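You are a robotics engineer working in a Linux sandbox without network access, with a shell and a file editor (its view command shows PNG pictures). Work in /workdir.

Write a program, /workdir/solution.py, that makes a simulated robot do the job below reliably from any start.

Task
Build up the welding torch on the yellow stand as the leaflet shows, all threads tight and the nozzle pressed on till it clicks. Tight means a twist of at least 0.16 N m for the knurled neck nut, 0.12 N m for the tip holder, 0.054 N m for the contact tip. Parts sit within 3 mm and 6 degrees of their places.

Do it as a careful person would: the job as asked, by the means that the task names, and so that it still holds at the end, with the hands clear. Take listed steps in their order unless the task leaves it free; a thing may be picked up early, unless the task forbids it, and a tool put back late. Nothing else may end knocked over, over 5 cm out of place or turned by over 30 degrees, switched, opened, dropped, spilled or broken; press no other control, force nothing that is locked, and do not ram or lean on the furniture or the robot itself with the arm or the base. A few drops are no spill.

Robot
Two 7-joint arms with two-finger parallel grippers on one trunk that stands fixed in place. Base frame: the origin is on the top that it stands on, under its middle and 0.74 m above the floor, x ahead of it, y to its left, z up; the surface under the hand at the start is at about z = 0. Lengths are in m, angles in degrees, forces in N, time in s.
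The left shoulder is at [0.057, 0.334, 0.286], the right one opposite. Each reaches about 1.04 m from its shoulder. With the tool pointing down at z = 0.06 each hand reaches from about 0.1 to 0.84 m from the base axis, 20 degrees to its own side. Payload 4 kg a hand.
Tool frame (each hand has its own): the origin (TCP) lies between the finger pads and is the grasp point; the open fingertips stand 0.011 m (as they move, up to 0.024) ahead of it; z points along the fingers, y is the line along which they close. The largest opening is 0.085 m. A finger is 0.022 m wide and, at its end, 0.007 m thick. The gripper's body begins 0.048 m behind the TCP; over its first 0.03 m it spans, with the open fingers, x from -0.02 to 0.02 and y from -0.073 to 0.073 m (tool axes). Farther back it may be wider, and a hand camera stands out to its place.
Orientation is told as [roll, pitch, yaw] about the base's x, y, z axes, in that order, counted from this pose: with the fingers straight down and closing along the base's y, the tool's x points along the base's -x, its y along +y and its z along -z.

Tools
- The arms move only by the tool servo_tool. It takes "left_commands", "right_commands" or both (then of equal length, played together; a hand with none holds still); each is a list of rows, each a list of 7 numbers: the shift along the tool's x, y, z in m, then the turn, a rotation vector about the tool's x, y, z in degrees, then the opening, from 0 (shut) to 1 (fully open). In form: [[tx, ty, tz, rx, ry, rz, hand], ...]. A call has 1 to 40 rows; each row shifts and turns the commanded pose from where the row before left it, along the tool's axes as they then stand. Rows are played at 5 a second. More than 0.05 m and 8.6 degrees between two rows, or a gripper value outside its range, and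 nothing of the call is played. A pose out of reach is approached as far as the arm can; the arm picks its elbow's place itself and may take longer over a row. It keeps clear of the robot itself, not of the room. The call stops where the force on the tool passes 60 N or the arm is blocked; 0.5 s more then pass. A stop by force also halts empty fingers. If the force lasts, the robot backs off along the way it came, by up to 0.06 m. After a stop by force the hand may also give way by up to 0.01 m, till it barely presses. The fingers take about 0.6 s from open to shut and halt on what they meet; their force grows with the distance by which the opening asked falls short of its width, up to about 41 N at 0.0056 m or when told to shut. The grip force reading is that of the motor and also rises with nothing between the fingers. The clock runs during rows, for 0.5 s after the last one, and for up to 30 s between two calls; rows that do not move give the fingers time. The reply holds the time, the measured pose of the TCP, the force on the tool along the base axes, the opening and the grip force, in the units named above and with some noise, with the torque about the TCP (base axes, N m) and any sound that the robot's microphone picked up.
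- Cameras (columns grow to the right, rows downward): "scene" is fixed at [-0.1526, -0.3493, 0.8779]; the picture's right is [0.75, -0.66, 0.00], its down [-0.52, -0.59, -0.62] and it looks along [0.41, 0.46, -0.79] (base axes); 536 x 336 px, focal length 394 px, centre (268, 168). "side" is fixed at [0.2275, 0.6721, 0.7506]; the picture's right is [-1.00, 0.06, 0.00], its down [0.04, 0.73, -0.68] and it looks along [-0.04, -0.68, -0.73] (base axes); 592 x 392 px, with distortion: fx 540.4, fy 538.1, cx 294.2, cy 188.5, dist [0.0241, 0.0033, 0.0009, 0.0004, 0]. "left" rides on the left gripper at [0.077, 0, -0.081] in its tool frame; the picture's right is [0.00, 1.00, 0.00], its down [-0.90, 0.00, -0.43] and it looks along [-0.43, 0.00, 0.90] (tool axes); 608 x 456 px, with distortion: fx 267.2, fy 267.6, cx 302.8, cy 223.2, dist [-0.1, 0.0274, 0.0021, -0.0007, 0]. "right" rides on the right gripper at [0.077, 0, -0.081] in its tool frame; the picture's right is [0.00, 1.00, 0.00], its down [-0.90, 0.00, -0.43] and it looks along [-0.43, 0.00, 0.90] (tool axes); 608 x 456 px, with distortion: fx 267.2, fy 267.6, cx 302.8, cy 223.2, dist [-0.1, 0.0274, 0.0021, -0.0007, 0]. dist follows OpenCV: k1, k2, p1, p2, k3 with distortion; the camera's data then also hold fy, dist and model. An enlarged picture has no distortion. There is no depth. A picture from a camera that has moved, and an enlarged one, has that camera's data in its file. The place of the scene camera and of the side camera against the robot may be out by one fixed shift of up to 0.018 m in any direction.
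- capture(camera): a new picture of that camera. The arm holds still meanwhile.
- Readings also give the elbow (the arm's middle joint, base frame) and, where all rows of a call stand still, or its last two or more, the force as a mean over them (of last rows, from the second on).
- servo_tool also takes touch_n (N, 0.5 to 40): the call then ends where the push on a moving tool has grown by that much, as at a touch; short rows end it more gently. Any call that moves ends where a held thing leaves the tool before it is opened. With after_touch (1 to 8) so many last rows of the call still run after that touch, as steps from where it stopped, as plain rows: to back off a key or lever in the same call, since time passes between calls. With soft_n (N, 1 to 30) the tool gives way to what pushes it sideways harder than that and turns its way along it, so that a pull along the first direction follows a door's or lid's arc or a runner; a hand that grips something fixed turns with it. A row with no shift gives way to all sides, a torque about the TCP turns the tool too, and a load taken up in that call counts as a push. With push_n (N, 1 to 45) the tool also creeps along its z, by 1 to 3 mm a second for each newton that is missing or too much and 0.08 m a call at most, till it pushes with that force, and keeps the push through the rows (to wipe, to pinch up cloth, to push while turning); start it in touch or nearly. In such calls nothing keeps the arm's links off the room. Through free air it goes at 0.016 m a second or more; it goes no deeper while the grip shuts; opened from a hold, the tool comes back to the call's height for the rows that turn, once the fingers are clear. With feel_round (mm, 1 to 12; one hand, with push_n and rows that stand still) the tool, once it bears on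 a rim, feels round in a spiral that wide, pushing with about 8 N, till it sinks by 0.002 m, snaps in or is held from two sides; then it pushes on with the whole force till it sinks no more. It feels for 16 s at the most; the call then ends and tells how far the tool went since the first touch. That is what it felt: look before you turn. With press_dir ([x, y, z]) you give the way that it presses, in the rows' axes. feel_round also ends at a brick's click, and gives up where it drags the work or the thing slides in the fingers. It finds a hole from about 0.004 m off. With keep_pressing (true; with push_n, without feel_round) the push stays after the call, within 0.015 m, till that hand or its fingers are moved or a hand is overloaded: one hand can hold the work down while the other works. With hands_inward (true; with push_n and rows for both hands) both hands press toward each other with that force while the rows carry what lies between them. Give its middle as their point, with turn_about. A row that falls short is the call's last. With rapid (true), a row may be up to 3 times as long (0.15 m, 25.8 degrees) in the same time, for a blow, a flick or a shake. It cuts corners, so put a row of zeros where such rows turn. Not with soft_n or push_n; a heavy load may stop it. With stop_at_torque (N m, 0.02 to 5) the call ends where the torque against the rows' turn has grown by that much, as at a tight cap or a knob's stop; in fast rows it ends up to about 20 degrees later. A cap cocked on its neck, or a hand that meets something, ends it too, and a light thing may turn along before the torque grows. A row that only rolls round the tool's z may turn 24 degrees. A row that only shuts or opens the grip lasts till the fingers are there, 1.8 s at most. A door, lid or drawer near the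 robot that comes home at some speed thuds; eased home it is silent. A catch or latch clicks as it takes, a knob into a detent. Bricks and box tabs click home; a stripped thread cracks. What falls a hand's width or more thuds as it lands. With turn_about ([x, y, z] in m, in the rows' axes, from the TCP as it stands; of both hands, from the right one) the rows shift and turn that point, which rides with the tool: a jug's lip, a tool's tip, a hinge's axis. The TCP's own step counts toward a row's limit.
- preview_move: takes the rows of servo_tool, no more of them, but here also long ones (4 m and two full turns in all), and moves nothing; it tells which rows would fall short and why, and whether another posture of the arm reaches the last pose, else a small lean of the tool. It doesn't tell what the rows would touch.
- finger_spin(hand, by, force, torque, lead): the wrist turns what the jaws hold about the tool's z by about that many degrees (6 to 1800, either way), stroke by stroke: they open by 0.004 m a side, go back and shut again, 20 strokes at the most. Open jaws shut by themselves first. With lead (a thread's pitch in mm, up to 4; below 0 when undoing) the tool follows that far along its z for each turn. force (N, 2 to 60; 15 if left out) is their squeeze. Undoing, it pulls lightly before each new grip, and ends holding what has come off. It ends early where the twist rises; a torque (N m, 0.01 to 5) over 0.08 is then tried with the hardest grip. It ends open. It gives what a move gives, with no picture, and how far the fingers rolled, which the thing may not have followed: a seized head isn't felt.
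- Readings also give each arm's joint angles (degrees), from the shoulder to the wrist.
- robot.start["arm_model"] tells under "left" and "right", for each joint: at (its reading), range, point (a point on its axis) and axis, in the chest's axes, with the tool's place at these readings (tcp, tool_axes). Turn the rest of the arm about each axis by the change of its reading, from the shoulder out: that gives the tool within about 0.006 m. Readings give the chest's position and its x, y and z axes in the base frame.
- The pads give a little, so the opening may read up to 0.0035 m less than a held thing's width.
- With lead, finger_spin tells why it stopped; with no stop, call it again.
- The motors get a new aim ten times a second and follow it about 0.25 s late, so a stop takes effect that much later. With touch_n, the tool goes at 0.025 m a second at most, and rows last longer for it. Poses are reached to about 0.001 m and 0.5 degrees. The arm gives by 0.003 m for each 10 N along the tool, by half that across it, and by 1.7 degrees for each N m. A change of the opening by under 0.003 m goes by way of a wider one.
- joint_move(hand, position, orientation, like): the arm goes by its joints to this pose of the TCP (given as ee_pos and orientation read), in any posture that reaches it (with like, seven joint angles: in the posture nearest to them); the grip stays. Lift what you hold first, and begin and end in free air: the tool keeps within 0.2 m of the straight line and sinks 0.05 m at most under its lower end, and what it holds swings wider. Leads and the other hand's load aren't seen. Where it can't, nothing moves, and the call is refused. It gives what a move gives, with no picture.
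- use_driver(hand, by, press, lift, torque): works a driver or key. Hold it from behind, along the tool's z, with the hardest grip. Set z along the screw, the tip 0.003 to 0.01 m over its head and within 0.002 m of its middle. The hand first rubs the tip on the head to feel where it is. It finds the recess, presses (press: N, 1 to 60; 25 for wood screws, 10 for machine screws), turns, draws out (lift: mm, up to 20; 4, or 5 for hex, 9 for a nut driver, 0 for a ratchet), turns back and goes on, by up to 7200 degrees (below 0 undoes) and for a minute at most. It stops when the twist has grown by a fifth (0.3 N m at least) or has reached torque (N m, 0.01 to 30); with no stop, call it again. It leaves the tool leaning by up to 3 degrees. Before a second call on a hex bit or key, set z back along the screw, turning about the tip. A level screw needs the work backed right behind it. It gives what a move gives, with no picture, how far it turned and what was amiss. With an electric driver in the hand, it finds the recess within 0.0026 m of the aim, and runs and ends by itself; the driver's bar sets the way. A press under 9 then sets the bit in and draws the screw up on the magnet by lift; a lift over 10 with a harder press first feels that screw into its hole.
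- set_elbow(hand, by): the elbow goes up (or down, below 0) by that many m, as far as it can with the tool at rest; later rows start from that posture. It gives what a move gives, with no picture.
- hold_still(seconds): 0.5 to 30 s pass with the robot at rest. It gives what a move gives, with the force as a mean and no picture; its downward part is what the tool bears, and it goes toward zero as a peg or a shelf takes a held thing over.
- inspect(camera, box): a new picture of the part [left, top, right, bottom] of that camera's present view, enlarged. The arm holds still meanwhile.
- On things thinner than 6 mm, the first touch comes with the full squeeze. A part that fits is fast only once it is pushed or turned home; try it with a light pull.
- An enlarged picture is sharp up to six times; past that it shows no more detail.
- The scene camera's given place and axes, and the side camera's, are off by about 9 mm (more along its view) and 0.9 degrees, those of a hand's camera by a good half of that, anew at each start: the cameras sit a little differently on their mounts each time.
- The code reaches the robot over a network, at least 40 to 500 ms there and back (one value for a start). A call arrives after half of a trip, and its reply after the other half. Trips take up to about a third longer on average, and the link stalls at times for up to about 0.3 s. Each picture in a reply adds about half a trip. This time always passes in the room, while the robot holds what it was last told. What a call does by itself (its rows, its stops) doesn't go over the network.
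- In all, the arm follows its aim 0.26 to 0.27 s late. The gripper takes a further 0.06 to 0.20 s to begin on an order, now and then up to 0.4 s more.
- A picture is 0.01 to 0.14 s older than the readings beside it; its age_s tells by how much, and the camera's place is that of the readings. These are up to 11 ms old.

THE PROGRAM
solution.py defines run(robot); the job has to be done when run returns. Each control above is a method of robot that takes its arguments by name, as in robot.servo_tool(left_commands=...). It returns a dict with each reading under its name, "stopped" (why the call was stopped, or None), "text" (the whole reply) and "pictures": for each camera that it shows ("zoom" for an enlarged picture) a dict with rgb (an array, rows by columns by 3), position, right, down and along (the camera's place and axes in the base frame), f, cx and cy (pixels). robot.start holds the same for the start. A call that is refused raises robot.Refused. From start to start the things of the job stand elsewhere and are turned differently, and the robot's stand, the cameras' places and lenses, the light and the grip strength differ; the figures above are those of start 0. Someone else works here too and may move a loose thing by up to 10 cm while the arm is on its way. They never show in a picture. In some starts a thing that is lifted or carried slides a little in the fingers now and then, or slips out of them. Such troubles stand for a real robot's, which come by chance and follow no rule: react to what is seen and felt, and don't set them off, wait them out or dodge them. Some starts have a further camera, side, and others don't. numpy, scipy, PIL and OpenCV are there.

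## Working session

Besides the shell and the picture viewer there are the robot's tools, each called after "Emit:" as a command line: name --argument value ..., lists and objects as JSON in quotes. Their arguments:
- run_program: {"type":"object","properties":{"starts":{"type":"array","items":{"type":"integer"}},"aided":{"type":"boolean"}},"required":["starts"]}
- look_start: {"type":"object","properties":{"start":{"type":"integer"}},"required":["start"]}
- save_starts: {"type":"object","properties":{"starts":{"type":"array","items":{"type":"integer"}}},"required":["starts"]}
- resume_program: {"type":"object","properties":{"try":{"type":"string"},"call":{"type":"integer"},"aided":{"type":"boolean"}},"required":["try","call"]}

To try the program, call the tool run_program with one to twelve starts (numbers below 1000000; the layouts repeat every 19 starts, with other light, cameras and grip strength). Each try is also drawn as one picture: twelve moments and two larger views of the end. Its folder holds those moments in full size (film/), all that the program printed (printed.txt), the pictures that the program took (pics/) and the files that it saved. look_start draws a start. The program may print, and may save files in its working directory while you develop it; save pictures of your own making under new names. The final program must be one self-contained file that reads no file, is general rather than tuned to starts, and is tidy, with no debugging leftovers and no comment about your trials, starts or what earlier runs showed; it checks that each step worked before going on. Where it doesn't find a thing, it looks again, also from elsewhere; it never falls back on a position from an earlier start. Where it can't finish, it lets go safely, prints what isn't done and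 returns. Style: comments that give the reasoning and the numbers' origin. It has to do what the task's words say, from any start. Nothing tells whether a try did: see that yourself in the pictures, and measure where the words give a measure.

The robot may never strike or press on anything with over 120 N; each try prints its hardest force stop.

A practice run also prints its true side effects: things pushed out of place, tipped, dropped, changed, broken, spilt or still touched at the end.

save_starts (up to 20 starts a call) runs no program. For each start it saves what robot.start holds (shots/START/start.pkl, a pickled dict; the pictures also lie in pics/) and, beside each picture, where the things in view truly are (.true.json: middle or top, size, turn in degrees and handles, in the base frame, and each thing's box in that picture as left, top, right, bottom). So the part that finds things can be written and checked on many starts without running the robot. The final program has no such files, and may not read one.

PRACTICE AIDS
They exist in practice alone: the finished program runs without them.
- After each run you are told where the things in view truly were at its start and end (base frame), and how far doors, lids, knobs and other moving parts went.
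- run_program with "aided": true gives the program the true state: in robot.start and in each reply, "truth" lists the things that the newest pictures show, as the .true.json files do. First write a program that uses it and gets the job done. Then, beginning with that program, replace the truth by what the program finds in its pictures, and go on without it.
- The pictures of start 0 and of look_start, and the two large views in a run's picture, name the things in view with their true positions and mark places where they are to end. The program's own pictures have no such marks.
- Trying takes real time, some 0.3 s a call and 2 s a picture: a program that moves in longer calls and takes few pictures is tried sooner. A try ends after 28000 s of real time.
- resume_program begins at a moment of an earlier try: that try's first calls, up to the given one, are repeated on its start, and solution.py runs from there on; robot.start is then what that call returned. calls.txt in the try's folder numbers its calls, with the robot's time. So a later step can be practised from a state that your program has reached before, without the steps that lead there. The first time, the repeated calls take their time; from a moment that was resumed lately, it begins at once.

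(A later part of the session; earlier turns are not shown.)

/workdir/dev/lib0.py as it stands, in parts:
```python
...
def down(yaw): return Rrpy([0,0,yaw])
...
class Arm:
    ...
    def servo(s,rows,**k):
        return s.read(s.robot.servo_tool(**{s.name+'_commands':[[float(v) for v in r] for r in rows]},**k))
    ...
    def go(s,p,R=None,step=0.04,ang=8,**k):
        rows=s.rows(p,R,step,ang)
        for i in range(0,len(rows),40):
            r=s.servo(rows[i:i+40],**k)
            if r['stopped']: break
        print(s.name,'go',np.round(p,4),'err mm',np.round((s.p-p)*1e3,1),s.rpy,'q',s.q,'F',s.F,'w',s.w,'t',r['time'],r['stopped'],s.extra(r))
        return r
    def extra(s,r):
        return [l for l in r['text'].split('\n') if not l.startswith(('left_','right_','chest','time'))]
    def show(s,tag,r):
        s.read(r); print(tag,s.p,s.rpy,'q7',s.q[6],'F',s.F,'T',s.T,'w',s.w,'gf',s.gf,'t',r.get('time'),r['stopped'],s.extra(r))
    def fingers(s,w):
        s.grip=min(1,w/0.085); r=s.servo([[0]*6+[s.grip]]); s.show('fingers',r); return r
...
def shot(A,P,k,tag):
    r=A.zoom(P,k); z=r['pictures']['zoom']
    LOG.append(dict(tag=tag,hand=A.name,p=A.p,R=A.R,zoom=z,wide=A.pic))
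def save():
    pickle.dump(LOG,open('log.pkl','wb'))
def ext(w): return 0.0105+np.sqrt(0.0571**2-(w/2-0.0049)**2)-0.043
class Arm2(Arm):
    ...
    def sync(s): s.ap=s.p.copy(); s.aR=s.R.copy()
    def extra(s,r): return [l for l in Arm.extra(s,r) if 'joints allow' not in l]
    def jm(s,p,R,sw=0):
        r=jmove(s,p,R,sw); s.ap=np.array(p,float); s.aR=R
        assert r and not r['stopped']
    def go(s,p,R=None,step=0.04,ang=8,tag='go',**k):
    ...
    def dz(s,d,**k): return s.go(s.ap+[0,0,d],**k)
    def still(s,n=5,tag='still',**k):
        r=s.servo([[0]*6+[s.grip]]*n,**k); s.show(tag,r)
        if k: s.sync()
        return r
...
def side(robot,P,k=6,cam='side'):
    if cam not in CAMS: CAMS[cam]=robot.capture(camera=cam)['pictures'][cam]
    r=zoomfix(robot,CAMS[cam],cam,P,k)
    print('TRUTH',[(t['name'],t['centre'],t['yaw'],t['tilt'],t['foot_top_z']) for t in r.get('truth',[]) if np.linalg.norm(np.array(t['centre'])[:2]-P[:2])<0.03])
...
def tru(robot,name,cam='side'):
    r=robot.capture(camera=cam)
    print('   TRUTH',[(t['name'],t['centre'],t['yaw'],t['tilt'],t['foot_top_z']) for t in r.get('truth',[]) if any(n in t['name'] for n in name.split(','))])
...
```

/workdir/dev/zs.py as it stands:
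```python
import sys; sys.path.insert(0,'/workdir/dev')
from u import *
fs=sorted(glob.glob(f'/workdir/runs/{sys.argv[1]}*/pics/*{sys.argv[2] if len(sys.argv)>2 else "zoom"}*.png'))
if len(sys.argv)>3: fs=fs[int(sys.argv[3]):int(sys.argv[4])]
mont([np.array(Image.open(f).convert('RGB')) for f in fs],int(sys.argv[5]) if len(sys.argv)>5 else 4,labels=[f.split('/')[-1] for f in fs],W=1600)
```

View /workdir/dev/m.png

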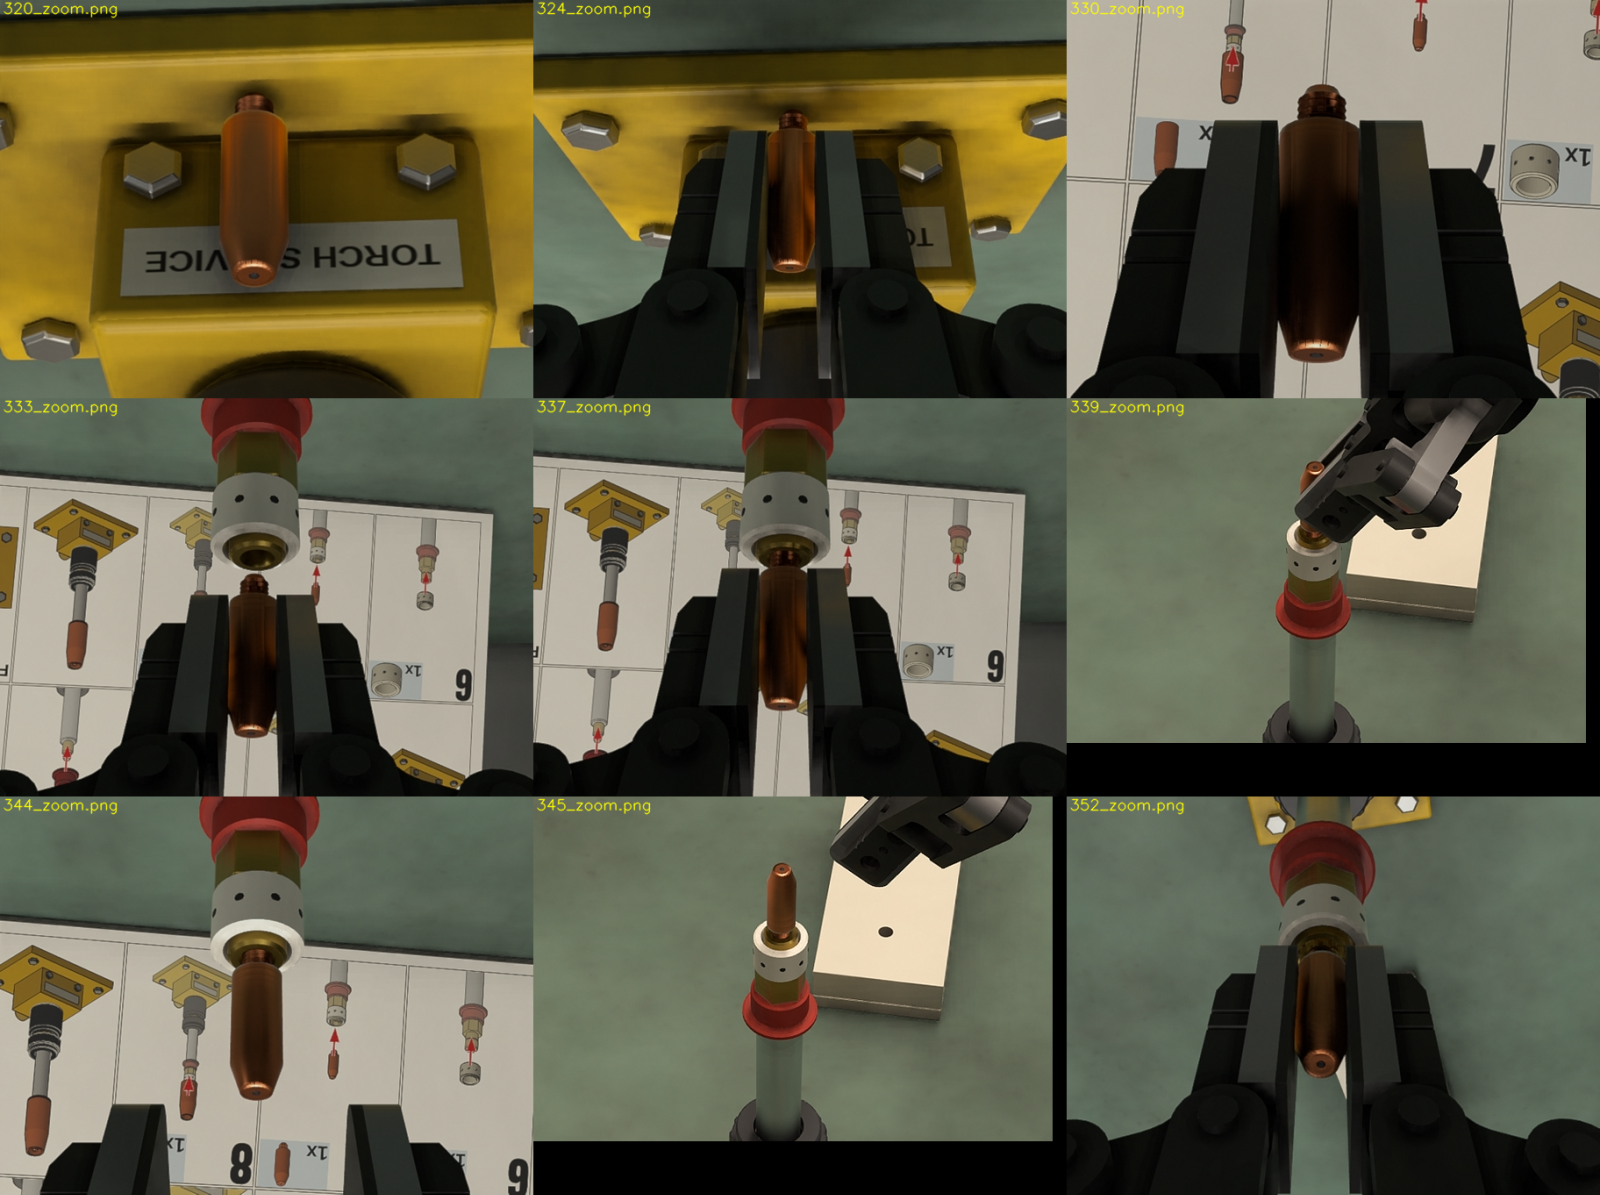

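```bash
cd /workdir/dev; tail -1 ../runs/012_start2/calls.txt; cat >> lib0.py <<'E'
def roll(A,deg,dz=0,step=24):
    n=int(np.ceil(abs(deg)/step)); return [[0,0,dz/n,0,0,deg/n,A.grip]]*n
E
cat > t10.py <<'E'
def run(robot):
    A=Arm2(robot,'right')
    A.grip=0
    for st in (0.07,0.07,0.1,0.13,0.16,0.2):
        r=A.servo(roll(A,12,0,1.5),stop_at_torque=st); A.show(f'roll {st}',r); tru(robot,'contact,holder')
        print([A.servo([[0]*7])['right_torque'][2] for i in range(4)])
        A.fingers(0.02);A.servo(roll(A,-10,0,8));A.fingers(0)
    A.fingers(0.03);A.sync();A.dz(0.06); shot(A,S+Z*0.22,5,'tip done')
    A.jm(S+Z*0.31,down(66))
    for st in (12,14,16):
        A.show(f'back {st}',A.servo(roll(A,-280,0,st)));A.show('fw',A.servo(roll(A,280,0,st)))
    A.jm(S+Z*0.31,down(200))
    P=np.array([0.2870,-0.0740,0]);w=0.0268;h=0.02+ext(w)
    A.go(P+Z*0.31); A.fingers(0.045); A.go(P+Z*(h+0.07)); shot(A,P+Z*0.04,4,'noz'); A.go(P+Z*h,step=0.01,touch_n=4); A.fingers(0); off=A.p-P; A.dz(0.26); shot(A,A.p,2.5,'noz held')
    A.go(S+off+Z*0.26);A.go(S+off+Z*0.245); shot(A,S+Z*0.25,2.5,'noz over'); tru(robot,'noz')
    A.go(S+off+Z*0.17,step=0.004,touch_n=3); shot(A,S+Z*0.2,2.5,'noz on'); tru(robot,'noz')
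    for i in range(8):
        r=A.dz(-0.0015); r=A.still(3); print(r['right_mean force']); tru(robot,'noz')
        if A.F[2]>30: break
    A.fingers(0.05);A.dz(0.07); shot(A,S+Z*0.2,4,'noz done'); side(robot,S+Z*0.2)
    save()
E
cat lib0.py t10.py > ../solution.py
```

```text
312 771.0 s capture
```

Emit:
resume_program --try "012_start2" --call 312 --aided true

```text
start 2: the program crashed; ended at 846 s after 59 calls; force stops 0; side effects: none; picture: runs/013_start2/film.png
truly, at the start (base frame, m): torch neck middle [0.689, -0.104, 0.065], turned 7.0 degrees; insulator middle [0.282, -0.137, 0.007], turned -116.0 degrees; gas diffuser middle [0.224, -0.041, 0.007], turned 152.0 degrees; knurled neck nut middle [0.202, -0.266, 0.01], turned -85.0 degrees; tip holder middle [0.612, 0.046, 0.014], turned 160.0 degrees; contact tip middle [0.445, -0.145, 0.026], turned -161.0 degrees; gas nozzle middle [0.287, -0.074, 0.034], turned -143.0 degrees; leaflet middle [0.506, 0.246, 0.133], turned -11.0 degrees; nylon block middle [0.659, -0.108, 0.012], turned 7.0 degrees
truly, at the end (base frame, m): torch neck middle [0.44, -0.11, 0.138], turned -3.0 degrees; insulator middle [0.44, -0.11, 0.179], turned -119.0 degrees; gas diffuser middle [0.44, -0.11, 0.205], turned 154.0 degrees; knurled neck nut middle [0.44, -0.11, 0.098], turned -126.0 degrees; tip holder middle [0.44, -0.11, 0.2], turned 146.0 degrees; contact tip middle [0.44, -0.11, 0.224], turned -156.0 degrees; gas nozzle middle [0.287, -0.074, 0.034], turned -143.0 degrees; nylon block middle [0.659, -0.108, 0.012], turned 7.0 degrees; leaflet middle [0.506, 0.246, 0.133], turned -11.0 degrees
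, -0.1, 65.0] F [ 0.5 -0.7  1.2] T [0.01, -0.01, 0.06] w 0.0103 gf 31.1 sw -59 q7 -99.5 t 808.5 []
   TRUTH [('tip holder', [0.439, -0.11, 0.2], 145.0, 0, [0.186, 0.214]), ('contact tip', [0.439, -0.11, 0.224], -155.0, 0, [0.208, 0.24])]
[0.03, 0.04, 0.08, 0.05]
fingers [ 0.4393 -0.1097  0.2403] [-0.3, -0.1, 65.0] F [-0.4 -0.3 -0.3] T [0.0, -0.01, -0.02] w 0.0196 gf 0.1 sw -59 q7 -99.5 t 814.7 []
fingers [ 0.4394 -0.1097  0.2409] [-0.2, -0.1, 75.0] F [ 0.2 -1.1 -0.7] T [0.03, 0.03, -0.02] w 0.0101 gf 32.4 sw -56 q7 -91.2 t 817.3 []
roll 0.16 [ 0.4394 -0.1095  0.2409] [-0.3, -0.1, 63.0] F [ 0.7 -1.7  0.1] T [0.04, -0.04, 0.08] w 0.0101 gf 32.3 sw -60 q7 -101.1 t 820.5 []
   TRUTH [('tip holder', [0.439, -0.11, 0.2], 145.0, 0, [0.186, 0.214]), ('contact tip', [0.439, -0.11, 0.224], -157.0, 0, [0.208, 0.24])]
[0.06, 0.09, 0.04, 0.02]
fingers [ 0.4394 -0.1095  0.2409] [-0.3, -0.1, 63.0] F [ 0.4 -1.   0.6] T [-0.01, 0.02, -0.01] w 0.0194 gf 0.0 sw -60 q7 -101.1 t 827.3 []
fingers [ 0.439  -0.1089  0.2408] [-0.3, -0.1, 72.8] F [-0.1 -0.1  0.1] T [-0.03, 0.0, 0.05] w 0.0102 gf 31.5 sw -57 q7 -93.0 t 829.9 []
roll 0.2 [ 0.4396 -0.1094  0.2407] [-0.3, -0.1, 61.1] F [-0.7  0.3 -0.2] T [0.04, 0.06, 0.06] w 0.0102 gf 32.4 sw -60 q7 -102.7 t 832.4 []
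   TRUTH [('tip holder', [0.439, -0.11, 0.2], 145.0, 0, [0.186, 0.214]), ('contact tip', [0.439, -0.11, 0.224], -157.0, 0, [0.208, 0.24])]
[0.04, 0.05, 0.08, 0.03]
fingers [ 0.4395 -0.1094  0.2407] [-0.3, -0.1, 61.1] F [ 0.3  0.1 -0.5] T [0.03, 0.02, -0.04] w 0.0199 gf 0.0 sw -60 q7 -102.7 t 838.5 []
fingers [ 0.4398 -0.1098  0.2404] [-0.3, -0.1, 70.9] F [ 0.2 -0.1  0.1] T [-0.01, -0.01, 0.02] w 0.01 gf 31.7 sw -57 q7 -94.3 t 841.3 []
fingers [ 0.4398 -0.1098  0.2403] [-0.3, -0.1, 70.9] F [-0.2  0.6  1. ] T [-0.01, 0.01, 0.0] w 0.0294 gf 0.1 sw -57 q7 -94.3 t 842.9 []
go err [ 0.2 -0.2  1.1] [ 0.44   -0.11    0.3014] [-0.4, -0.1, 70.9] F [-0.4 -0.2  0.2] T [0.03, -0.01, -0.03] w 0.0294 gf 0.1 sw -58 q7 -97.7 t 844.1 []
refused it found no way there; nothing moved
Traceback (most recent call last):
  File "solution.py", line 161, in run
    A.jm(S+Z*0.31,down(66))
    ~~~~^^^^^^^^^^^^^^^^^^^
  File "solution.py", line 103, in jm
    assert r and not r['stopped']
           ^^^^^^^^^^^^^^^^^^^^^^
AssertionError
```

```bash
cd /workdir; head -62 runs/013_start2/printed.txt | cut -c1-250; python3 dev/zs.py 013 zoom 0 12 4
```

```text
roll 0.07 [ 0.4394 -0.1099  0.2409] [-0.3, -0.2, 61.5] F [-0.6  0.2 -0.1] T [-0.01, 0.0, 0.04] w 0.0098 gf 31.5 sw -61 q7 -102.0 t 773.0 ['stopped in row 5 (right hand): the torque grew by the amount asked; the commanded pose is now the measured one'
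   TRUTH [('tip holder', [0.44, -0.11, 0.2], 147.0, 0, [0.186, 0.214]), ('contact tip', [0.44, -0.11, 0.224], -154.0, 0, [0.208, 0.24])]
[0.01, 0.01, -0.02, 0.0]
fingers [ 0.4393 -0.1098  0.2409] [-0.3, -0.1, 61.5] F [0.3 0.5 0.7] T [0.02, 0.0, 0.03] w 0.0197 gf 0.1 sw -60 q7 -102.0 t 779.1 []
fingers [ 0.4393 -0.1095  0.2405] [-0.2, -0.1, 71.5] F [-0.2 -0.5 -0.6] T [0.0, 0.02, 0.02] w 0.0098 gf 31.9 sw -58 q7 -93.6 t 782.0 []
roll 0.07 [ 0.4394 -0.1096  0.2405] [-0.2, -0.2, 68.9] F [ 0.   0.3 -0.1] T [0.02, -0.01, 0.0] w 0.0098 gf 32.1 sw -58 q7 -95.9 t 783.4 ['stopped in row 4 (right hand): the torque grew by the amount asked; the commanded pose is now the measured one']
   TRUTH [('tip holder', [0.44, -0.11, 0.2], 147.0, 0, [0.186, 0.214]), ('contact tip', [0.439, -0.11, 0.224], -154.0, 0, [0.208, 0.24])]
[-0.01, 0.0, 0.02, 0.02]
fingers [ 0.4393 -0.1096  0.2405] [-0.3, -0.1, 68.9] F [-0.4 -0.6 -0.3] T [-0.01, 0.01, 0.02] w 0.0199 gf 0.1 sw -58 q7 -95.9 t 790.0 []
fingers [ 0.4394 -0.1098  0.2404] [-0.2, -0.1, 78.9] F [ 0.4 -0.1  0. ] T [-0.06, 0.0, -0.02] w 0.0101 gf 31.6 sw -54 q7 -87.6 t 792.8 []
roll 0.1 [ 0.4395 -0.1098  0.2404] [-0.2, -0.1, 67.1] F [-0.2 -0.2  0.2] T [0.0, -0.01, 0.06] w 0.0101 gf 31.8 sw -58 q7 -97.8 t 796.1 []
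   TRUTH [('tip holder', [0.44, -0.11, 0.2], 145.0, 0, [0.186, 0.214]), ('contact tip', [0.44, -0.11, 0.224], -155.0, 0, [0.208, 0.24])]
[0.04, 0.04, 0.06, 0.06]
fingers [ 0.4394 -0.1098  0.2404] [-0.2, -0.1, 67.0] F [ 0.7  0.5 -0.4] T [-0.01, 0.01, -0.02] w 0.0196 gf 0.1 sw -58 q7 -97.8 t 802.5 []
fingers [ 0.4392 -0.1096  0.2403] [-0.2, -0.1, 76.7] F [-0.1 -0.7 -0.2] T [0.0, -0.04, -0.01] w 0.0103 gf 31.5 sw -56 q7 -89.3 t 805.2 []
roll 0.13 [ 0.4393 -0.1096  0.2403] [-0.3, -0.1, 65.0] F [ 0.5 -0.7  1.2] T [0.01, -0.01, 0.06] w 0.0103 gf 31.1 sw -59 q7 -99.5 t 808.5 []
   TRUTH [('tip holder', [0.439, -0.11, 0.2], 145.0, 0, [0.186, 0.214]), ('contact tip', [0.439, -0.11, 0.224], -155.0, 0, [0.208, 0.24])]
[0.03, 0.04, 0.08, 0.05]
fingers [ 0.4393 -0.1097  0.2403] [-0.3, -0.1, 65.0] F [-0.4 -0.3 -0.3] T [0.0, -0.01, -0.02] w 0.0196 gf 0.1 sw -59 q7 -99.5 t 814.7 []
fingers [ 0.4394 -0.1097  0.2409] [-0.2, -0.1, 75.0] F [ 0.2 -1.1 -0.7] T [0.03, 0.03, -0.02] w 0.0101 gf 32.4 sw -56 q7 -91.2 t 817.3 []
roll 0.16 [ 0.4394 -0.1095  0.2409] [-0.3, -0.1, 63.0] F [ 0.7 -1.7  0.1] T [0.04, -0.04, 0.08] w 0.0101 gf 32.3 sw -60 q7 -101.1 t 820.5 []
   TRUTH [('tip holder', [0.439, -0.11, 0.2], 145.0, 0, [0.186, 0.214]), ('contact tip', [0.439, -0.11, 0.224], -157.0, 0, [0.208, 0.24])]
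[0.06, 0.09, 0.04, 0.02]
fingers [ 0.4394 -0.1095  0.2409] [-0.3, -0.1, 63.0] F [ 0.4 -1.   0.6] T [-0.01, 0.02, -0.01] w 0.0194 gf 0.0 sw -60 q7 -101.1 t 827.3 []
fingers [ 0.439  -0.1089  0.2408] [-0.3, -0.1, 72.8] F [-0.1 -0.1  0.1] T [-0.03, 0.0, 0.05] w 0.0102 gf 31.5 sw -57 q7 -93.0 t 829.9 []
roll 0.2 [ 0.4396 -0.1094  0.2407] [-0.3, -0.1, 61.1] F [-0.7  0.3 -0.2] T [0.04, 0.06, 0.06] w 0.0102 gf 32.4 sw -60 q7 -102.7 t 832.4 []
   TRUTH [('tip holder', [0.439, -0.11, 0.2], 145.0, 0, [0.186, 0.214]), ('contact tip', [0.439, -0.11, 0.224], -157.0, 0, [0.208, 0.24])]
[0.04, 0.05, 0.08, 0.03]
fingers [ 0.4395 -0.1094  0.2407] [-0.3, -0.1, 61.1] F [ 0.3  0.1 -0.5] T [0.03, 0.02, -0.04] w 0.0199 gf 0.0 sw -60 q7 -102.7 t 838.5 []
fingers [ 0.4398 -0.1098  0.2404] [-0.3, -0.1, 70.9] F [ 0.2 -0.1  0.1] T [-0.01, -0.01, 0.02] w 0.01 gf 31.7 sw -57 q7 -94.3 t 841.3 []
fingers [ 0.4398 -0.1098  0.2403] [-0.3, -0.1, 70.9] F [-0.2  0.6  1. ] T [-0.01, 0.01, 0.0] w 0.0294 gf 0.1 sw -57 q7 -94.3 t 842.9 []
go err [ 0.2 -0.2  1.1] [ 0.44   -0.11    0.3014] [-0.4, -0.1, 70.9] F [-0.4 -0.2  0.2] T [0.03, -0.01, -0.03] w 0.0294 gf 0.1 sw -58 q7 -97.7 t 844.1 []
refused it found no way there; nothing moved
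Traceback (most recent call last):
  File "solution.py", line 161, in run
    A.jm(S+Z*0.31,down(66))
    ~~~~^^^^^^^^^^^^^^^^^^^
  File "solution.py", line 103, in jm
    assert r and not r['stopped']
           ^^^^^^^^^^^^^^^^^^^^^^
AssertionError
```

View /workdir/dev/m.png

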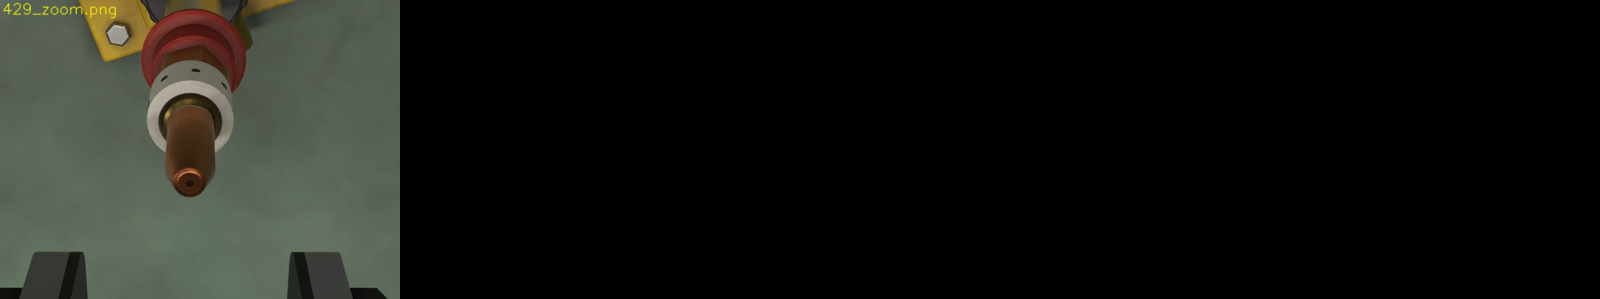

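```bash
cd /workdir/dev; tail -8 ../runs/013_start2/calls.txt; python3 -c "
import pickle
s=pickle.load(open('/workdir/shots/2/start.pkl','rb')); print(s.keys()); print(s.get('text'))"; cat > t11.py <<'E'
def mt(A,n=8):
    v=[A.robot.hold_still(seconds=0.5)['right_torque'][2] for i in range(n)]; print('   Tz',v,round(np.mean(v),3))
def run(robot):
    A=Arm2(robot,'right')
    A.show('elbow',robot.set_elbow(hand='right',by=0.3)); A.sync()
    mt(A)
    A.go(S+Z*0.2405); A.fingers(0)
    for i in range(4):
        r=A.servo([[0,0,-0.002,0,0,0,0]]+[[0]*7]*3); print('pull',A.p,r['right_mean force'],r['stopped'])
    for h in (0.2405,0.25):
      A.fingers(0.02); A.go(S+Z*h,down(120)); A.fingers(0)
      for rate,st in ((1,0.09),(4,0.09),(4,0.11),(8,0.11),(8,0.14)):
        r=A.servo(roll(A,rate*10,0,rate),stop_at_torque=st); print(h,rate,st,A.T,A.gf,r['stopped']); 
        if not r['stopped']: mt(A,6)
        A.fingers(0.02);A.sync();A.go(S+Z*h,down(120));A.fingers(0)
    A.fingers(0.02); A.go(S+Z*0.2405,down(120))
    for i in range(2):
        r=robot.finger_spin(hand='right',by=60,force=60,torque=0.2,lead=1.0); A.show('spin',r); tru(robot,'contact,holder')
E
cat lib0.py t11.py > ../solution.py
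```

```text
363 837.2 s servo_tool
364 838.5 s servo_tool
365 839.8 s servo_tool
366 841.3 s servo_tool
367 842.9 s servo_tool
368 844.1 s servo_tool
369 844.5 s capture
370 845.0 s inspect
dict_keys(['stopped', 'text', 'time', 'left_ee_pos', 'left_orientation', 'left_wrist_force', 'left_torque', 'left_width', 'left_gripper_force', 'left_joint angles', 'left_elbow', 'right_ee_pos', 'right_orientation', 'right_wrist_force', 'right_torque', 'right_width', 'right_gripper_force', 'right_joint angles', 'right_elbow', 'chest position', 'chest axes', 'pictures', 'arm_model'])
time: 0.0
left_ee_pos: [0.4428, 0.1246, 0.3037]
left_orientation: [0.0, 0.0, 0.0]
left_wrist_force: [-0.3, 0.3, -0.2]
left_torque: [0.0, 0.02, 0.01]
left_width: 0.0851
left_gripper_force: 0.1
left_joint angles: [7.3, 20.5, -29.8, 84.9, 10.3, 77.3, 142.2]
left_elbow: [0.2017, 0.3191, 0.6814]
right_ee_pos: [0.4091, -0.2098, 0.3488]
right_orientation: [0.0, 0.0, 0.0]
right_wrist_force: [0.1, -0.2, -0.6]
right_torque: [-0.01, 0.01, 0.01]
right_width: 0.0852
right_gripper_force: 0.1
right_joint angles: [-33.7, 20.7, -73.3, 88.7, 19.9, 85.3, 139.8]
right_elbow: [0.1715, -0.4162, 0.6823]
chest position: [-0.0001, -0.0001, 0.2857]
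chest axes: [[1.0, 0.0004, 0.0], [-0.0004, 1.0, 0.0], [0.0, 0.0, 1.0]]
```

Emit:
resume_program --try "013_start2" --call 368 --aided true

```text
start 2: the program ran to its end; ended at 1031 s after 103 calls; force stops 0; side effects: none; picture: runs/014_start2/film.png
truly, at the start (base frame, m): torch neck middle [0.689, -0.104, 0.065], turned 7.0 degrees; insulator middle [0.282, -0.137, 0.007], turned -116.0 degrees; gas diffuser middle [0.224, -0.041, 0.007], turned 152.0 degrees; knurled neck nut middle [0.202, -0.266, 0.01], turned -85.0 degrees; tip holder middle [0.612, 0.046, 0.014], turned 160.0 degrees; contact tip middle [0.445, -0.145, 0.026], turned -161.0 degrees; gas nozzle middle [0.287, -0.074, 0.034], turned -143.0 degrees; leaflet middle [0.506, 0.246, 0.133], turned -11.0 degrees; nylon block middle [0.659, -0.108, 0.012], turned 7.0 degrees
truly, at the end (base frame, m): torch neck middle [0.44, -0.11, 0.138], turned -3.0 degrees; insulator middle [0.44, -0.11, 0.179], turned -119.0 degrees; gas diffuser middle [0.44, -0.11, 0.205], turned 154.0 degrees; knurled neck nut middle [0.44, -0.11, 0.098], turned -126.0 degrees; tip holder middle [0.44, -0.11, 0.2], turned 145.0 degrees; contact tip middle [0.44, -0.11, 0.224], turned -157.0 degrees; gas nozzle middle [0.287, -0.074, 0.034], turned -143.0 degrees; nylon block middle [0.659, -0.108, 0.012], turned 7.0 degrees; leaflet middle [0.506, 0.246, 0.133], turned -11.0 degrees
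 T [0.0, 0.06, -0.02] w 0.0099 gf 32.0 sw -7 q7 -82.0 t 958.6 []
0.25 4 0.11 [-0.02, -0.05, 0.09] 30.8 None
   Tz [0.08, 0.09, 0.02, 0.03, 0.07, 0.03] 0.053
fingers [ 0.4395 -0.1096  0.2505] [-0.2, 0.1, 80.3] F [ 0.3  0.6 -0.8] T [0.0, -0.02, -0.02] w 0.0206 gf 0.1 sw -11 q7 -119.0 t 972.0 []
go err [ 0.5 -0.6 -0.3] [ 0.4402 -0.1104  0.2497] [0.1, -0.2, 119.9] F [0.4 0.2 0.4] T [-0.01, -0.01, 0.02] w 0.0206 gf 0.0 sw -7 q7 -82.3 t 974.0 []
fingers [ 0.4402 -0.1102  0.2498] [0.1, -0.2, 120.0] F [ 0.7  0.5 -1.3] T [0.01, 0.02, -0.02] w 0.0101 gf 31.5 sw -7 q7 -82.2 t 975.2 []
0.25 8 0.11 [0.0, 0.02, 0.07] 32.1 None
   Tz [0.04, 0.08, 0.02, 0.07, 0.06, 0.04] 0.052
fingers [ 0.4395 -0.1101  0.2497] [0.0, -0.1, 39.7] F [0.1 0.8 0.1] T [-0.03, 0.03, -0.01] w 0.0197 gf 0.1 sw -17 q7 -155.2 t 989.4 []
go err [ 0.7 -0.1  0. ] [ 0.4404 -0.1099  0.25  ] [0.2, 0.0, 120.3] F [-0.1  0.9  0.1] T [-0.01, -0.02, -0.03] w 0.0197 gf 0.2 sw -8 q7 -82.0 t 992.5 []
fingers [ 0.4403 -0.1099  0.2496] [0.3, 0.0, 120.1] F [0.4 0.1 0.3] T [-0.02, 0.0, 0.01] w 0.0098 gf 31.6 sw -7 q7 -82.1 t 994.0 []
0.25 8 0.14 [-0.01, 0.01, 0.09] 31.6 None
   Tz [0.04, 0.04, 0.04, 0.06, 0.06, 0.06] 0.05
fingers [ 0.4395 -0.1104  0.2495] [0.0, 0.2, 40.2] F [0.  0.2 0.3] T [0.01, 0.0, -0.02] w 0.0196 gf 0.1 sw -16 q7 -155.4 t 1007.4 []
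go err [0.3 0.6 0.2] [ 0.44   -0.1092  0.2502] [0.1, -0.3, 120.3] F [ 0.6  0.1 -0.6] T [0.0, 0.0, -0.01] w 0.0196 gf 0.1 sw -7 q7 -82.3 t 1010.4 []
fingers [ 0.4401 -0.1093  0.2502] [0.1, -0.4, 120.2] F [0.8 0.  0.2] T [0.0, -0.01, 0.02] w 0.0096 gf 31.5 sw -7 q7 -82.5 t 1011.8 []
fingers [ 0.4401 -0.1093  0.2502] [0.1, -0.4, 120.2] F [ 0.1 -0.2  0.5] T [0.0, -0.02, -0.02] w 0.0197 gf 0.0 sw -7 q7 -82.4 t 1013.1 []
go err [-0.1  0.   0.6] [ 0.4396 -0.1098  0.2411] [0.1, -0.4, 120.2] F [ 0.  -0.5 -0.1] T [-0.02, -0.01, 0.03] w 0.0197 gf 0.1 sw -6 q7 -82.2 t 1014.2 []
spin [ 0.4399 -0.1094  0.2411] [0.0, 0.0, 60.2] F [ 0.5 -0.2  0. ] T [-0.03, -0.03, -0.01] w 0.0166 gf 0.1 sw -10 q7 -139.2 t 1022.1 ['fingers rolled: 60.0', 'strokes: 1']
   TRUTH [('tip holder', [0.44, -0.11, 0.2], 145.0, 0, [0.186, 0.214]), ('contact tip', [0.44, -0.11, 0.224], -157.0, 0, [0.208, 0.24])]
spin [ 0.4397 -0.1097  0.2412] [-0.1, 0.1, 0.2] F [ 0.5 -0.7 -0.3] T [0.02, 0.0, 0.02] w 0.0154 gf 0.1 sw -41 q7 -175.4 t 1030.3 ['fingers rolled: 60.0', 'strokes: 1']
   TRUTH [('tip holder', [0.44, -0.11, 0.2], 145.0, 0, [0.186, 0.214]), ('contact tip', [0.44, -0.11, 0.224], -157.0, 0, [0.208, 0.24])]
```

```bash
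cd /workdir; grep -v "^fingers\|^go err" runs/014_start2/printed.txt | cut -c1-330
```

```text
elbow [ 0.4399 -0.1099  0.3009] [-0.3, -0.1, 70.9] F [-0.4 -0.1  1. ] T [-0.01, -0.01, -0.01] w 0.0294 gf 0.0 sw -14 q7 -127.6 t 847.1 ['right hand out of reach, approached as far as the arm can: row 1']
   Tz [-0.01, -0.04, 0.03, -0.02, 0.01, 0.02, -0.01, 0.01] -0.001
pull [ 0.4396 -0.1099  0.2407] [0.52, 0.31, -4.46] None
pull [ 0.4396 -0.1099  0.2408] [0.6, 0.0, -8.68] None
pull [ 0.4394 -0.1096  0.2409] [1.14, -0.17, -14.88] None
pull [ 0.4393 -0.1096  0.2429] [0.53, -0.31, -15.54] None
0.2405 1 0.09 [-0.02, 0.02, 0.0] 31.9 stopped in row 5 (right hand): the torque grew by the amount asked; the commanded pose is now the measured one
0.2405 4 0.09 [-0.02, 0.01, 0.0] 31.7 stopped in row 6 (right hand): the torque grew by the amount asked; the commanded pose is now the measured one
0.2405 4 0.11 [-0.01, -0.01, 0.09] 32.0 None
   Tz [0.05, 0.08, 0.02, 0.07, 0.05, 0.04] 0.052
0.2405 8 0.11 [0.02, 0.0, 0.07] 31.6 None
   Tz [0.04, 0.02, 0.06, 0.04, 0.04, 0.04] 0.04
0.2405 8 0.14 [0.03, 0.04, 0.05] 31.5 None
   Tz [0.02, 0.05, 0.05, 0.03, 0.05, 0.02] 0.037
0.25 1 0.09 [0.01, 0.01, 0.08] 31.4 stopped in row 5 (right hand): the torque grew by the amount asked; the commanded pose is now the measured one
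0.25 4 0.09 [0.01, -0.01, 0.03] 32.0 stopped in row 6 (right hand): the torque grew by the amount asked; the commanded pose is now the measured one
0.25 4 0.11 [-0.02, -0.05, 0.09] 30.8 None
   Tz [0.08, 0.09, 0.02, 0.03, 0.07, 0.03] 0.053
0.25 8 0.11 [0.0, 0.02, 0.07] 32.1 None
   Tz [0.04, 0.08, 0.02, 0.07, 0.06, 0.04] 0.052
0.25 8 0.14 [-0.01, 0.01, 0.09] 31.6 None
   Tz [0.04, 0.04, 0.04, 0.06, 0.06, 0.06] 0.05
spin [ 0.4399 -0.1094  0.2411] [0.0, 0.0, 60.2] F [ 0.5 -0.2  0. ] T [-0.03, -0.03, -0.01] w 0.0166 gf 0.1 sw -10 q7 -139.2 t 1022.1 ['fingers rolled: 60.0', 'strokes: 1']
   TRUTH [('tip holder', [0.44, -0.11, 0.2], 145.0, 0, [0.186, 0.214]), ('contact tip', [0.44, -0.11, 0.224], -157.0, 0, [0.208, 0.24])]
spin [ 0.4397 -0.1097  0.2412] [-0.1, 0.1, 0.2] F [ 0.5 -0.7 -0.3] T [0.02, 0.0, 0.02] w 0.0154 gf 0.1 sw -41 q7 -175.4 t 1030.3 ['fingers rolled: 60.0', 'strokes: 1']
   TRUTH [('tip holder', [0.44, -0.11, 0.2], 145.0, 0, [0.186, 0.214]), ('contact tip', [0.44, -0.11, 0.224], -157.0, 0, [0.208, 0.24])]
```

```bash
cd /workdir/dev; cat > t12.py <<'E'
def run(robot):
    A=Arm2(robot,'right')
    A.show('elbow',robot.set_elbow(hand='right',by=0.3)); A.sync()
    A.go(S+Z*0.31,down(90))
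    for st in (12,15):
        A.show(f'back {st}',A.servo(roll(A,-240,0,st)));A.show('fw',A.servo(roll(A,240,0,st)))
    A.go(S+Z*0.31,down(200))
    P=np.array([0.2870,-0.0740,0]);w=0.0268;h=0.02+ext(w)
    A.go(P+Z*0.31); A.fingers(0.045); A.go(P+Z*(h+0.07)); shot(A,P+Z*0.04,4,'noz'); A.go(P+Z*h,step=0.01,touch_n=4); A.fingers(0); off=A.p-P; A.dz(0.26); shot(A,A.p,2.5,'noz held')
    A.go(S+off+Z*0.26);A.go(S+off+Z*0.245); shot(A,S+Z*0.25,2.5,'noz over'); tru(robot,'noz')
    A.go(S+off+Z*0.17,step=0.004,touch_n=3); shot(A,S+Z*0.2,2.5,'noz on'); tru(robot,'noz')
    for i in range(9):
        r=A.servo([[0,0,0.002,0,0,0,0]]+[[0]*7]*3); print(A.p,r['right_mean force'],A.extra(r),[k for k in r if 'sound' in k or 'hear' in k])
        if i%2: tru(robot,'noz')
        if A.F[2]>30: break
    A.sync();A.fingers(0.05);A.dz(0.07); shot(A,S+Z*0.2,4,'noz done'); side(robot,S+Z*0.2)
    save()
E
cat lib0.py t12.py > ../solution.py
```

```text
(no output)
```

Emit:
resume_program --try "013_start2" --call 368 --aided true

```text
start 2: the program ran to its end; ended at 917 s after 45 calls; force stops 0; side effects: none; picture: runs/015_start2/film.png
truly, at the start (base frame, m): torch neck middle [0.689, -0.104, 0.065], turned 7.0 degrees; insulator middle [0.282, -0.137, 0.007], turned -116.0 degrees; gas diffuser middle [0.224, -0.041, 0.007], turned 152.0 degrees; knurled neck nut middle [0.202, -0.266, 0.01], turned -85.0 degrees; tip holder middle [0.612, 0.046, 0.014], turned 160.0 degrees; contact tip middle [0.445, -0.145, 0.026], turned -161.0 degrees; gas nozzle middle [0.287, -0.074, 0.034], turned -143.0 degrees; leaflet middle [0.506, 0.246, 0.133], turned -11.0 degrees; nylon block middle [0.659, -0.108, 0.012], turned 7.0 degrees
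truly, at the end (base frame, m): torch neck middle [0.44, -0.11, 0.138], turned -2.0 degrees; insulator middle [0.44, -0.11, 0.179], turned -119.0 degrees; gas diffuser middle [0.44, -0.109, 0.205], turned 155.0 degrees; knurled neck nut middle [0.44, -0.11, 0.098], turned -126.0 degrees; tip holder middle [0.44, -0.11, 0.2], turned 146.0 degrees; gas nozzle middle [0.439, -0.107, 0.221], turned -145.0 degrees; nylon block middle [0.659, -0.108, 0.012], turned 7.0 degrees; leaflet middle [0.506, 0.246, 0.133], turned -11.0 degrees
.0734  0.0437] [0.0, 0.0, -160.0] F [ 0.7 -0.3 -0.3] T [0.03, 0.04, 0.03] w 0.0258 gf 31.7 sw -11 q7 -1.2 t 882.2 []
go err [-0.7 -0.4  0.1] [ 0.2863 -0.0744  0.3041] [0.0, 0.0, -160.0] F [ 0.2 -0.1  0.7] T [0.03, -0.04, 0.0] w 0.0258 gf 31.4 sw -3 q7 -24.1 t 884.5 []
go err [-1.2  1.8 -0.6] [ 0.4379 -0.1074  0.3031] [0.0, 0.0, -160.0] F [-0.1  0.6 -0.7] T [-0.01, -0.02, 0.0] w 0.0258 gf 31.4 sw -16 q7 3.2 t 888.0 []
go err [-1.5  1.4 -0.4] [ 0.4376 -0.1078  0.2883] [0.0, 0.0, -160.1] F [-0.6 -0.5 -1. ] T [0.01, 0.0, -0.03] w 0.0258 gf 31.8 sw -16 q7 3.6 t 889.1 []
   TRUTH [('gas nozzle', [0.438, -0.108, 0.275], -145.0, 0, [0.241, 0.308])]
go err [-1.2  0.7 45.2] [ 0.4379 -0.1085  0.2589] [0.1, 0.0, -160.1] F [ 0.6 -0.4  0.2] T [-0.02, -0.03, 0.0] w 0.0258 gf 31.5 sw -16 q7 4.5 t 893.4 ["stopped in row 10 (right hand): the force on the tool changed by as much as was asked; the commanded pose now lies on the row's line, as far along as "]
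   TRUTH [('gas nozzle', [0.439, -0.108, 0.245], -145.0, 0, [0.212, 0.279])]
[ 0.4379 -0.1085  0.2589] [-0.15, -0.17, 2.32] [] []
[ 0.4384 -0.1085  0.2589] [-0.47, -0.47, 6.09] [] []
   TRUTH [('gas nozzle', [0.439, -0.108, 0.245], -145.0, 0, [0.212, 0.279])]
[ 0.4392 -0.1085  0.2587] [-0.76, -0.78, 9.67] [] []
[ 0.4392 -0.1083  0.2586] [-0.82, -0.79, 13.82] [] []
   TRUTH [('gas nozzle', [0.44, -0.108, 0.245], -145.0, 0, [0.211, 0.279])]
[ 0.4396 -0.108   0.2584] [-1.49, -1.09, 17.31] [] []
[ 0.4375 -0.1084  0.2475] [-0.18, -0.31, 3.39] [] []
   TRUTH [('gas nozzle', [0.438, -0.108, 0.235], -145.0, 1, [0.201, 0.269])]
[ 0.4378 -0.1084  0.2453] [0.02, 0.03, -0.84] [] []
[ 0.438  -0.1081  0.2435] [0.04, -0.03, -0.66] [] []
   TRUTH [('gas nozzle', [0.438, -0.108, 0.231], -145.0, 1, [0.197, 0.265])]
[ 0.4379 -0.1081  0.2411] [0.24, -0.45, -0.82] [] []
fingers [ 0.4386 -0.1091  0.2411] [0.0, 0.0, -160.1] F [ 0.7 -0.4  0.6] T [0.04, 0.01, 0.0] w 0.0502 gf 0.1 sw -16 q7 5.3 t 914.1 []
go err [-0.1 -1.2 -0.7] [ 0.4378 -0.1093  0.3104] [0.0, 0.1, -160.0] F [ 0.4  0.2 -0.1] T [0.02, -0.01, 0.02] w 0.0502 gf 0.2 sw -15 q7 2.4 t 915.4 []
TRUTH [('torch neck', [0.44, -0.11, 0.138], -2.0, 0, [0.083, 0.193]), ('insulator', [0.44, -0.11, 0.179], -119.0, 0, [0.172, 0.186]), ('gas diffuser', [0.44, -0.109, 0.205], 155.0, 0, [0.198, 0.212]), ('knurled neck nut', [0.44, -0.11, 0.098], -126.0, 0, [0.088, 0.107]), ('tip holder', [0.44, -0.11, 0.2], 146.0, 0, [0.186, 0.214]), ('gas nozzle', [0.439, -0.107, 0.221], -145.0, 4, [0.186, 0.255])]
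```

```bash
cd /workdir; head -22 runs/015_start2/printed.txt | cut -c1-230;  python3 dev/zs.py 015 zoom 0 12 3
```

```text
elbow [ 0.4399 -0.1099  0.3009] [-0.3, -0.1, 70.9] F [-0.4 -0.1  1. ] T [-0.01, -0.01, -0.01] w 0.0294 gf 0.0 sw -14 q7 -127.6 t 847.1 ['right hand out of reach, approached as far as the arm can: row 1']
go err [-0.4  0.5  0. ] [ 0.4393 -0.1093  0.31  ] [-0.2, -0.1, 90.1] F [0.3 0.1 0.4] T [0.0, 0.0, -0.02] w 0.0294 gf 0.0 sw -11 q7 -110.1 t 848.6 []
back 12 [ 0.4395 -0.1099  0.3099] [0.2, 0.0, -30.0] F [0.5 0.4 0.3] T [0.02, -0.03, -0.04] w 0.0294 gf 0.1 sw 7 q7 115.8 t 853.7 []
fw [ 0.4389 -0.1101  0.3093] [-0.1, -0.2, 90.1] F [ 0.   0.8 -0.1] T [0.03, 0.05, 0.05] w 0.0294 gf 0.1 sw -11 q7 -110.2 t 858.6 []
back 15 [ 0.4393 -0.11    0.3096] [0.1, 0.0, -29.7] F [-0.1 -0.2  0.5] T [0.05, 0.04, 0.0] w 0.0294 gf 0.0 sw 49 q7 86.2 t 863.0 []
fw [ 0.4391 -0.1091  0.3097] [-0.2, -0.2, 90.0] F [ 0.9  0.1 -1.2] T [0.02, 0.05, 0.02] w 0.0294 gf 0.1 sw -33 q7 -94.2 t 867.2 []
go err [-0.5  0.2 -0.8] [ 0.4392 -0.1096  0.3092] [0.0, 0.0, -159.9] F [-0.7  0.2 -0.2] T [-0.02, -0.01, 0.0] w 0.0294 gf 0.1 sw -15 q7 2.7 t 870.9 []
go err [-2.2  0.4 -0.4] [ 0.2848 -0.0736  0.3096] [0.1, 0.2, -160.0] F [ 0.1 -0.1  0.6] T [-0.06, -0.02, 0.01] w 0.0294 gf 0.1 sw -3 q7 -24.8 t 872.6 []
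fingers [ 0.2856 -0.0739  0.3096] [0.0, 0.0, -160.0] F [ 0.  -0.4 -0.6] T [0.02, 0.02, 0.0] w 0.0448 gf 0.0 sw -3 q7 -24.4 t 874.0 []
go err [-0.6 -0.5 -0.4] [ 0.2864 -0.0745  0.1136] [0.2, -0.2, -160.0] F [-0.3  0.3  0.7] T [0.02, 0.01, 0.01] w 0.0448 gf 0.1 sw -11 q7 -8.7 t 876.0 []
go err [-0.7  0.5 -0.2] [ 0.2863 -0.0735  0.0438] [0.1, 0.0, -160.1] F [ 0.3  1.  -0.2] T [0.0, -0.02, -0.02] w 0.0448 gf 0.1 sw -10 q7 -1.3 t 880.7 []
fingers [ 0.2864 -0.0734  0.0437] [0.0, 0.0, -160.0] F [ 0.7 -0.3 -0.3] T [0.03, 0.04, 0.03] w 0.0258 gf 31.7 sw -11 q7 -1.2 t 882.2 []
go err [-0.7 -0.4  0.1] [ 0.2863 -0.0744  0.3041] [0.0, 0.0, -160.0] F [ 0.2 -0.1  0.7] T [0.03, -0.04, 0.0] w 0.0258 gf 31.4 sw -3 q7 -24.1 t 884.5 []
go err [-1.2  1.8 -0.6] [ 0.4379 -0.1074  0.3031] [0.0, 0.0, -160.0] F [-0.1  0.6 -0.7] T [-0.01, -0.02, 0.0] w 0.0258 gf 31.4 sw -16 q7 3.2 t 888.0 []
go err [-1.5  1.4 -0.4] [ 0.4376 -0.1078  0.2883] [0.0, 0.0, -160.1] F [-0.6 -0.5 -1. ] T [0.01, 0.0, -0.03] w 0.0258 gf 31.8 sw -16 q7 3.6 t 889.1 []
   TRUTH [('gas nozzle', [0.438, -0.108, 0.275], -145.0, 0, [0.241, 0.308])]
go err [-1.2  0.7 45.2] [ 0.4379 -0.1085  0.2589] [0.1, 0.0, -160.1] F [ 0.6 -0.4  0.2] T [-0.02, -0.03, 0.0] w 0.0258 gf 31.5 sw -16 q7 4.5 t 893.4 ["stopped in row 10 (right hand): the force on the tool changed by as much as was
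   TRUTH [('gas nozzle', [0.439, -0.108, 0.245], -145.0, 0, [0.212, 0.279])]
[ 0.4379 -0.1085  0.2589] [-0.15, -0.17, 2.32] [] []
[ 0.4384 -0.1085  0.2589] [-0.47, -0.47, 6.09] [] []
   TRUTH [('gas nozzle', [0.439, -0.108, 0.245], -145.0, 0, [0.212, 0.279])]
[ 0.4392 -0.1085  0.2587] [-0.76, -0.78, 9.67] [] []
```

View /workdir/dev/m.png

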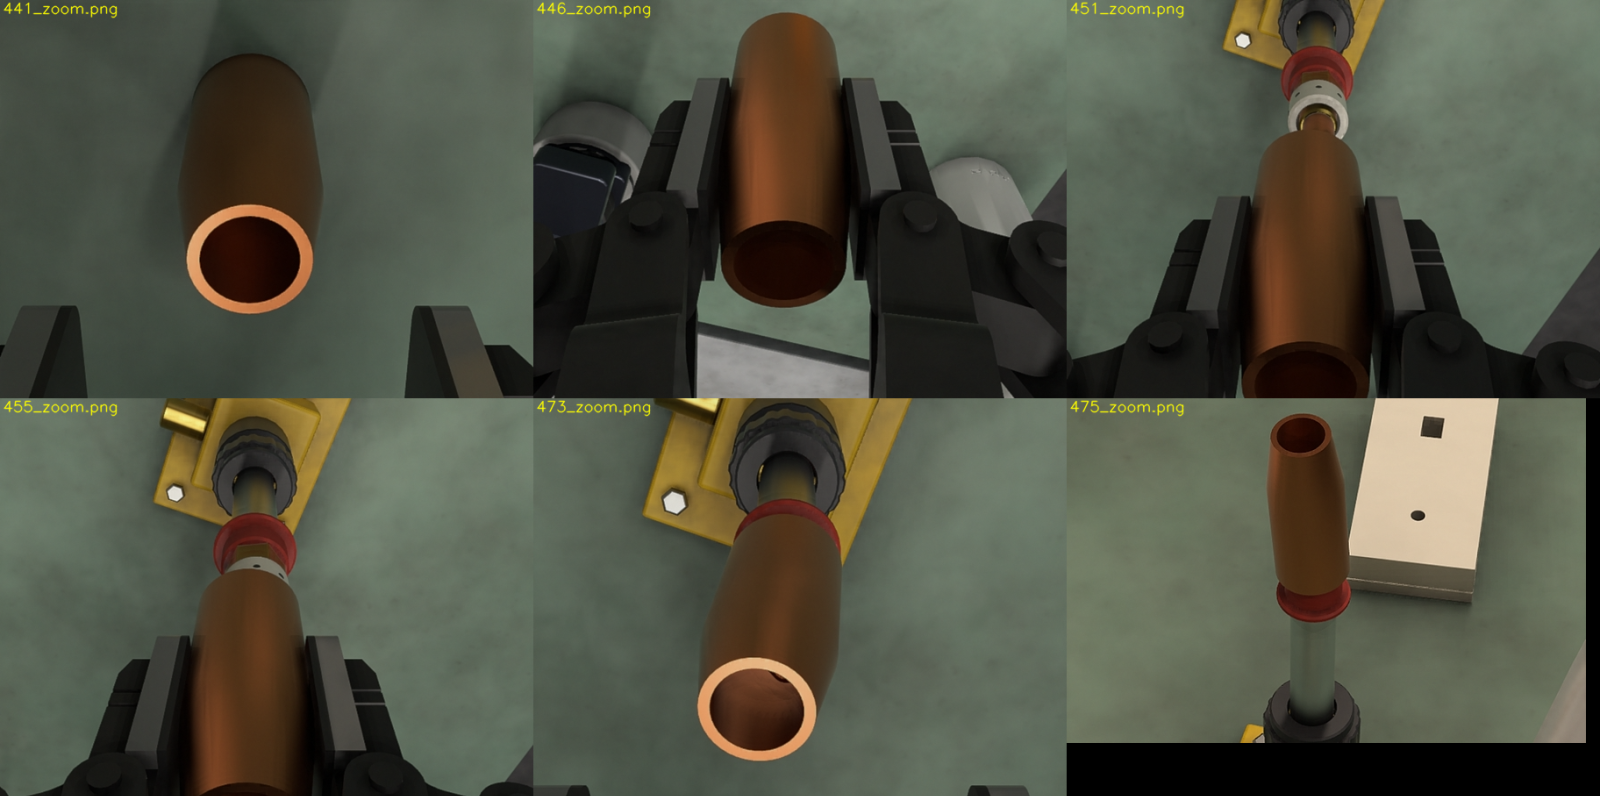

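```bash
cd /workdir/dev; tail -9 ../runs/015_start2/calls.txt; cat > t13.py <<'E'
def run(robot):
    A=Arm2(robot,'right'); A.grip=0
    A.go([0.4391,-0.1095,0.238]); tru(robot,'noz')
    A.dz(-0.03,step=0.004,touch_n=3); tru(robot,'noz')
    for i in range(14):
        r=A.servo([[0,0,0.002,0,0,0,0]]+[[0]*7]*3); print(A.p,r['right_mean force'],A.extra(r),[k for k in r if not k.startswith(('left','right'))])
        if i%3==2: tru(robot,'noz')
        if A.F[2]>30: break
    tru(robot,'noz')
    A.sync();A.fingers(0.05);A.dz(0.07); shot(A,S+Z*0.2,4,'noz done'); side(robot,S+Z*0.2)
    save()
E
cat lib0.py t13.py > ../solution.py
```

```text
405 909.9 s servo_tool
406 910.2 s capture
407 912.0 s servo_tool
408 914.1 s servo_tool
409 915.4 s servo_tool
410 915.7 s capture
411 916.2 s inspect
412 916.7 s capture
413 917.2 s inspect
```

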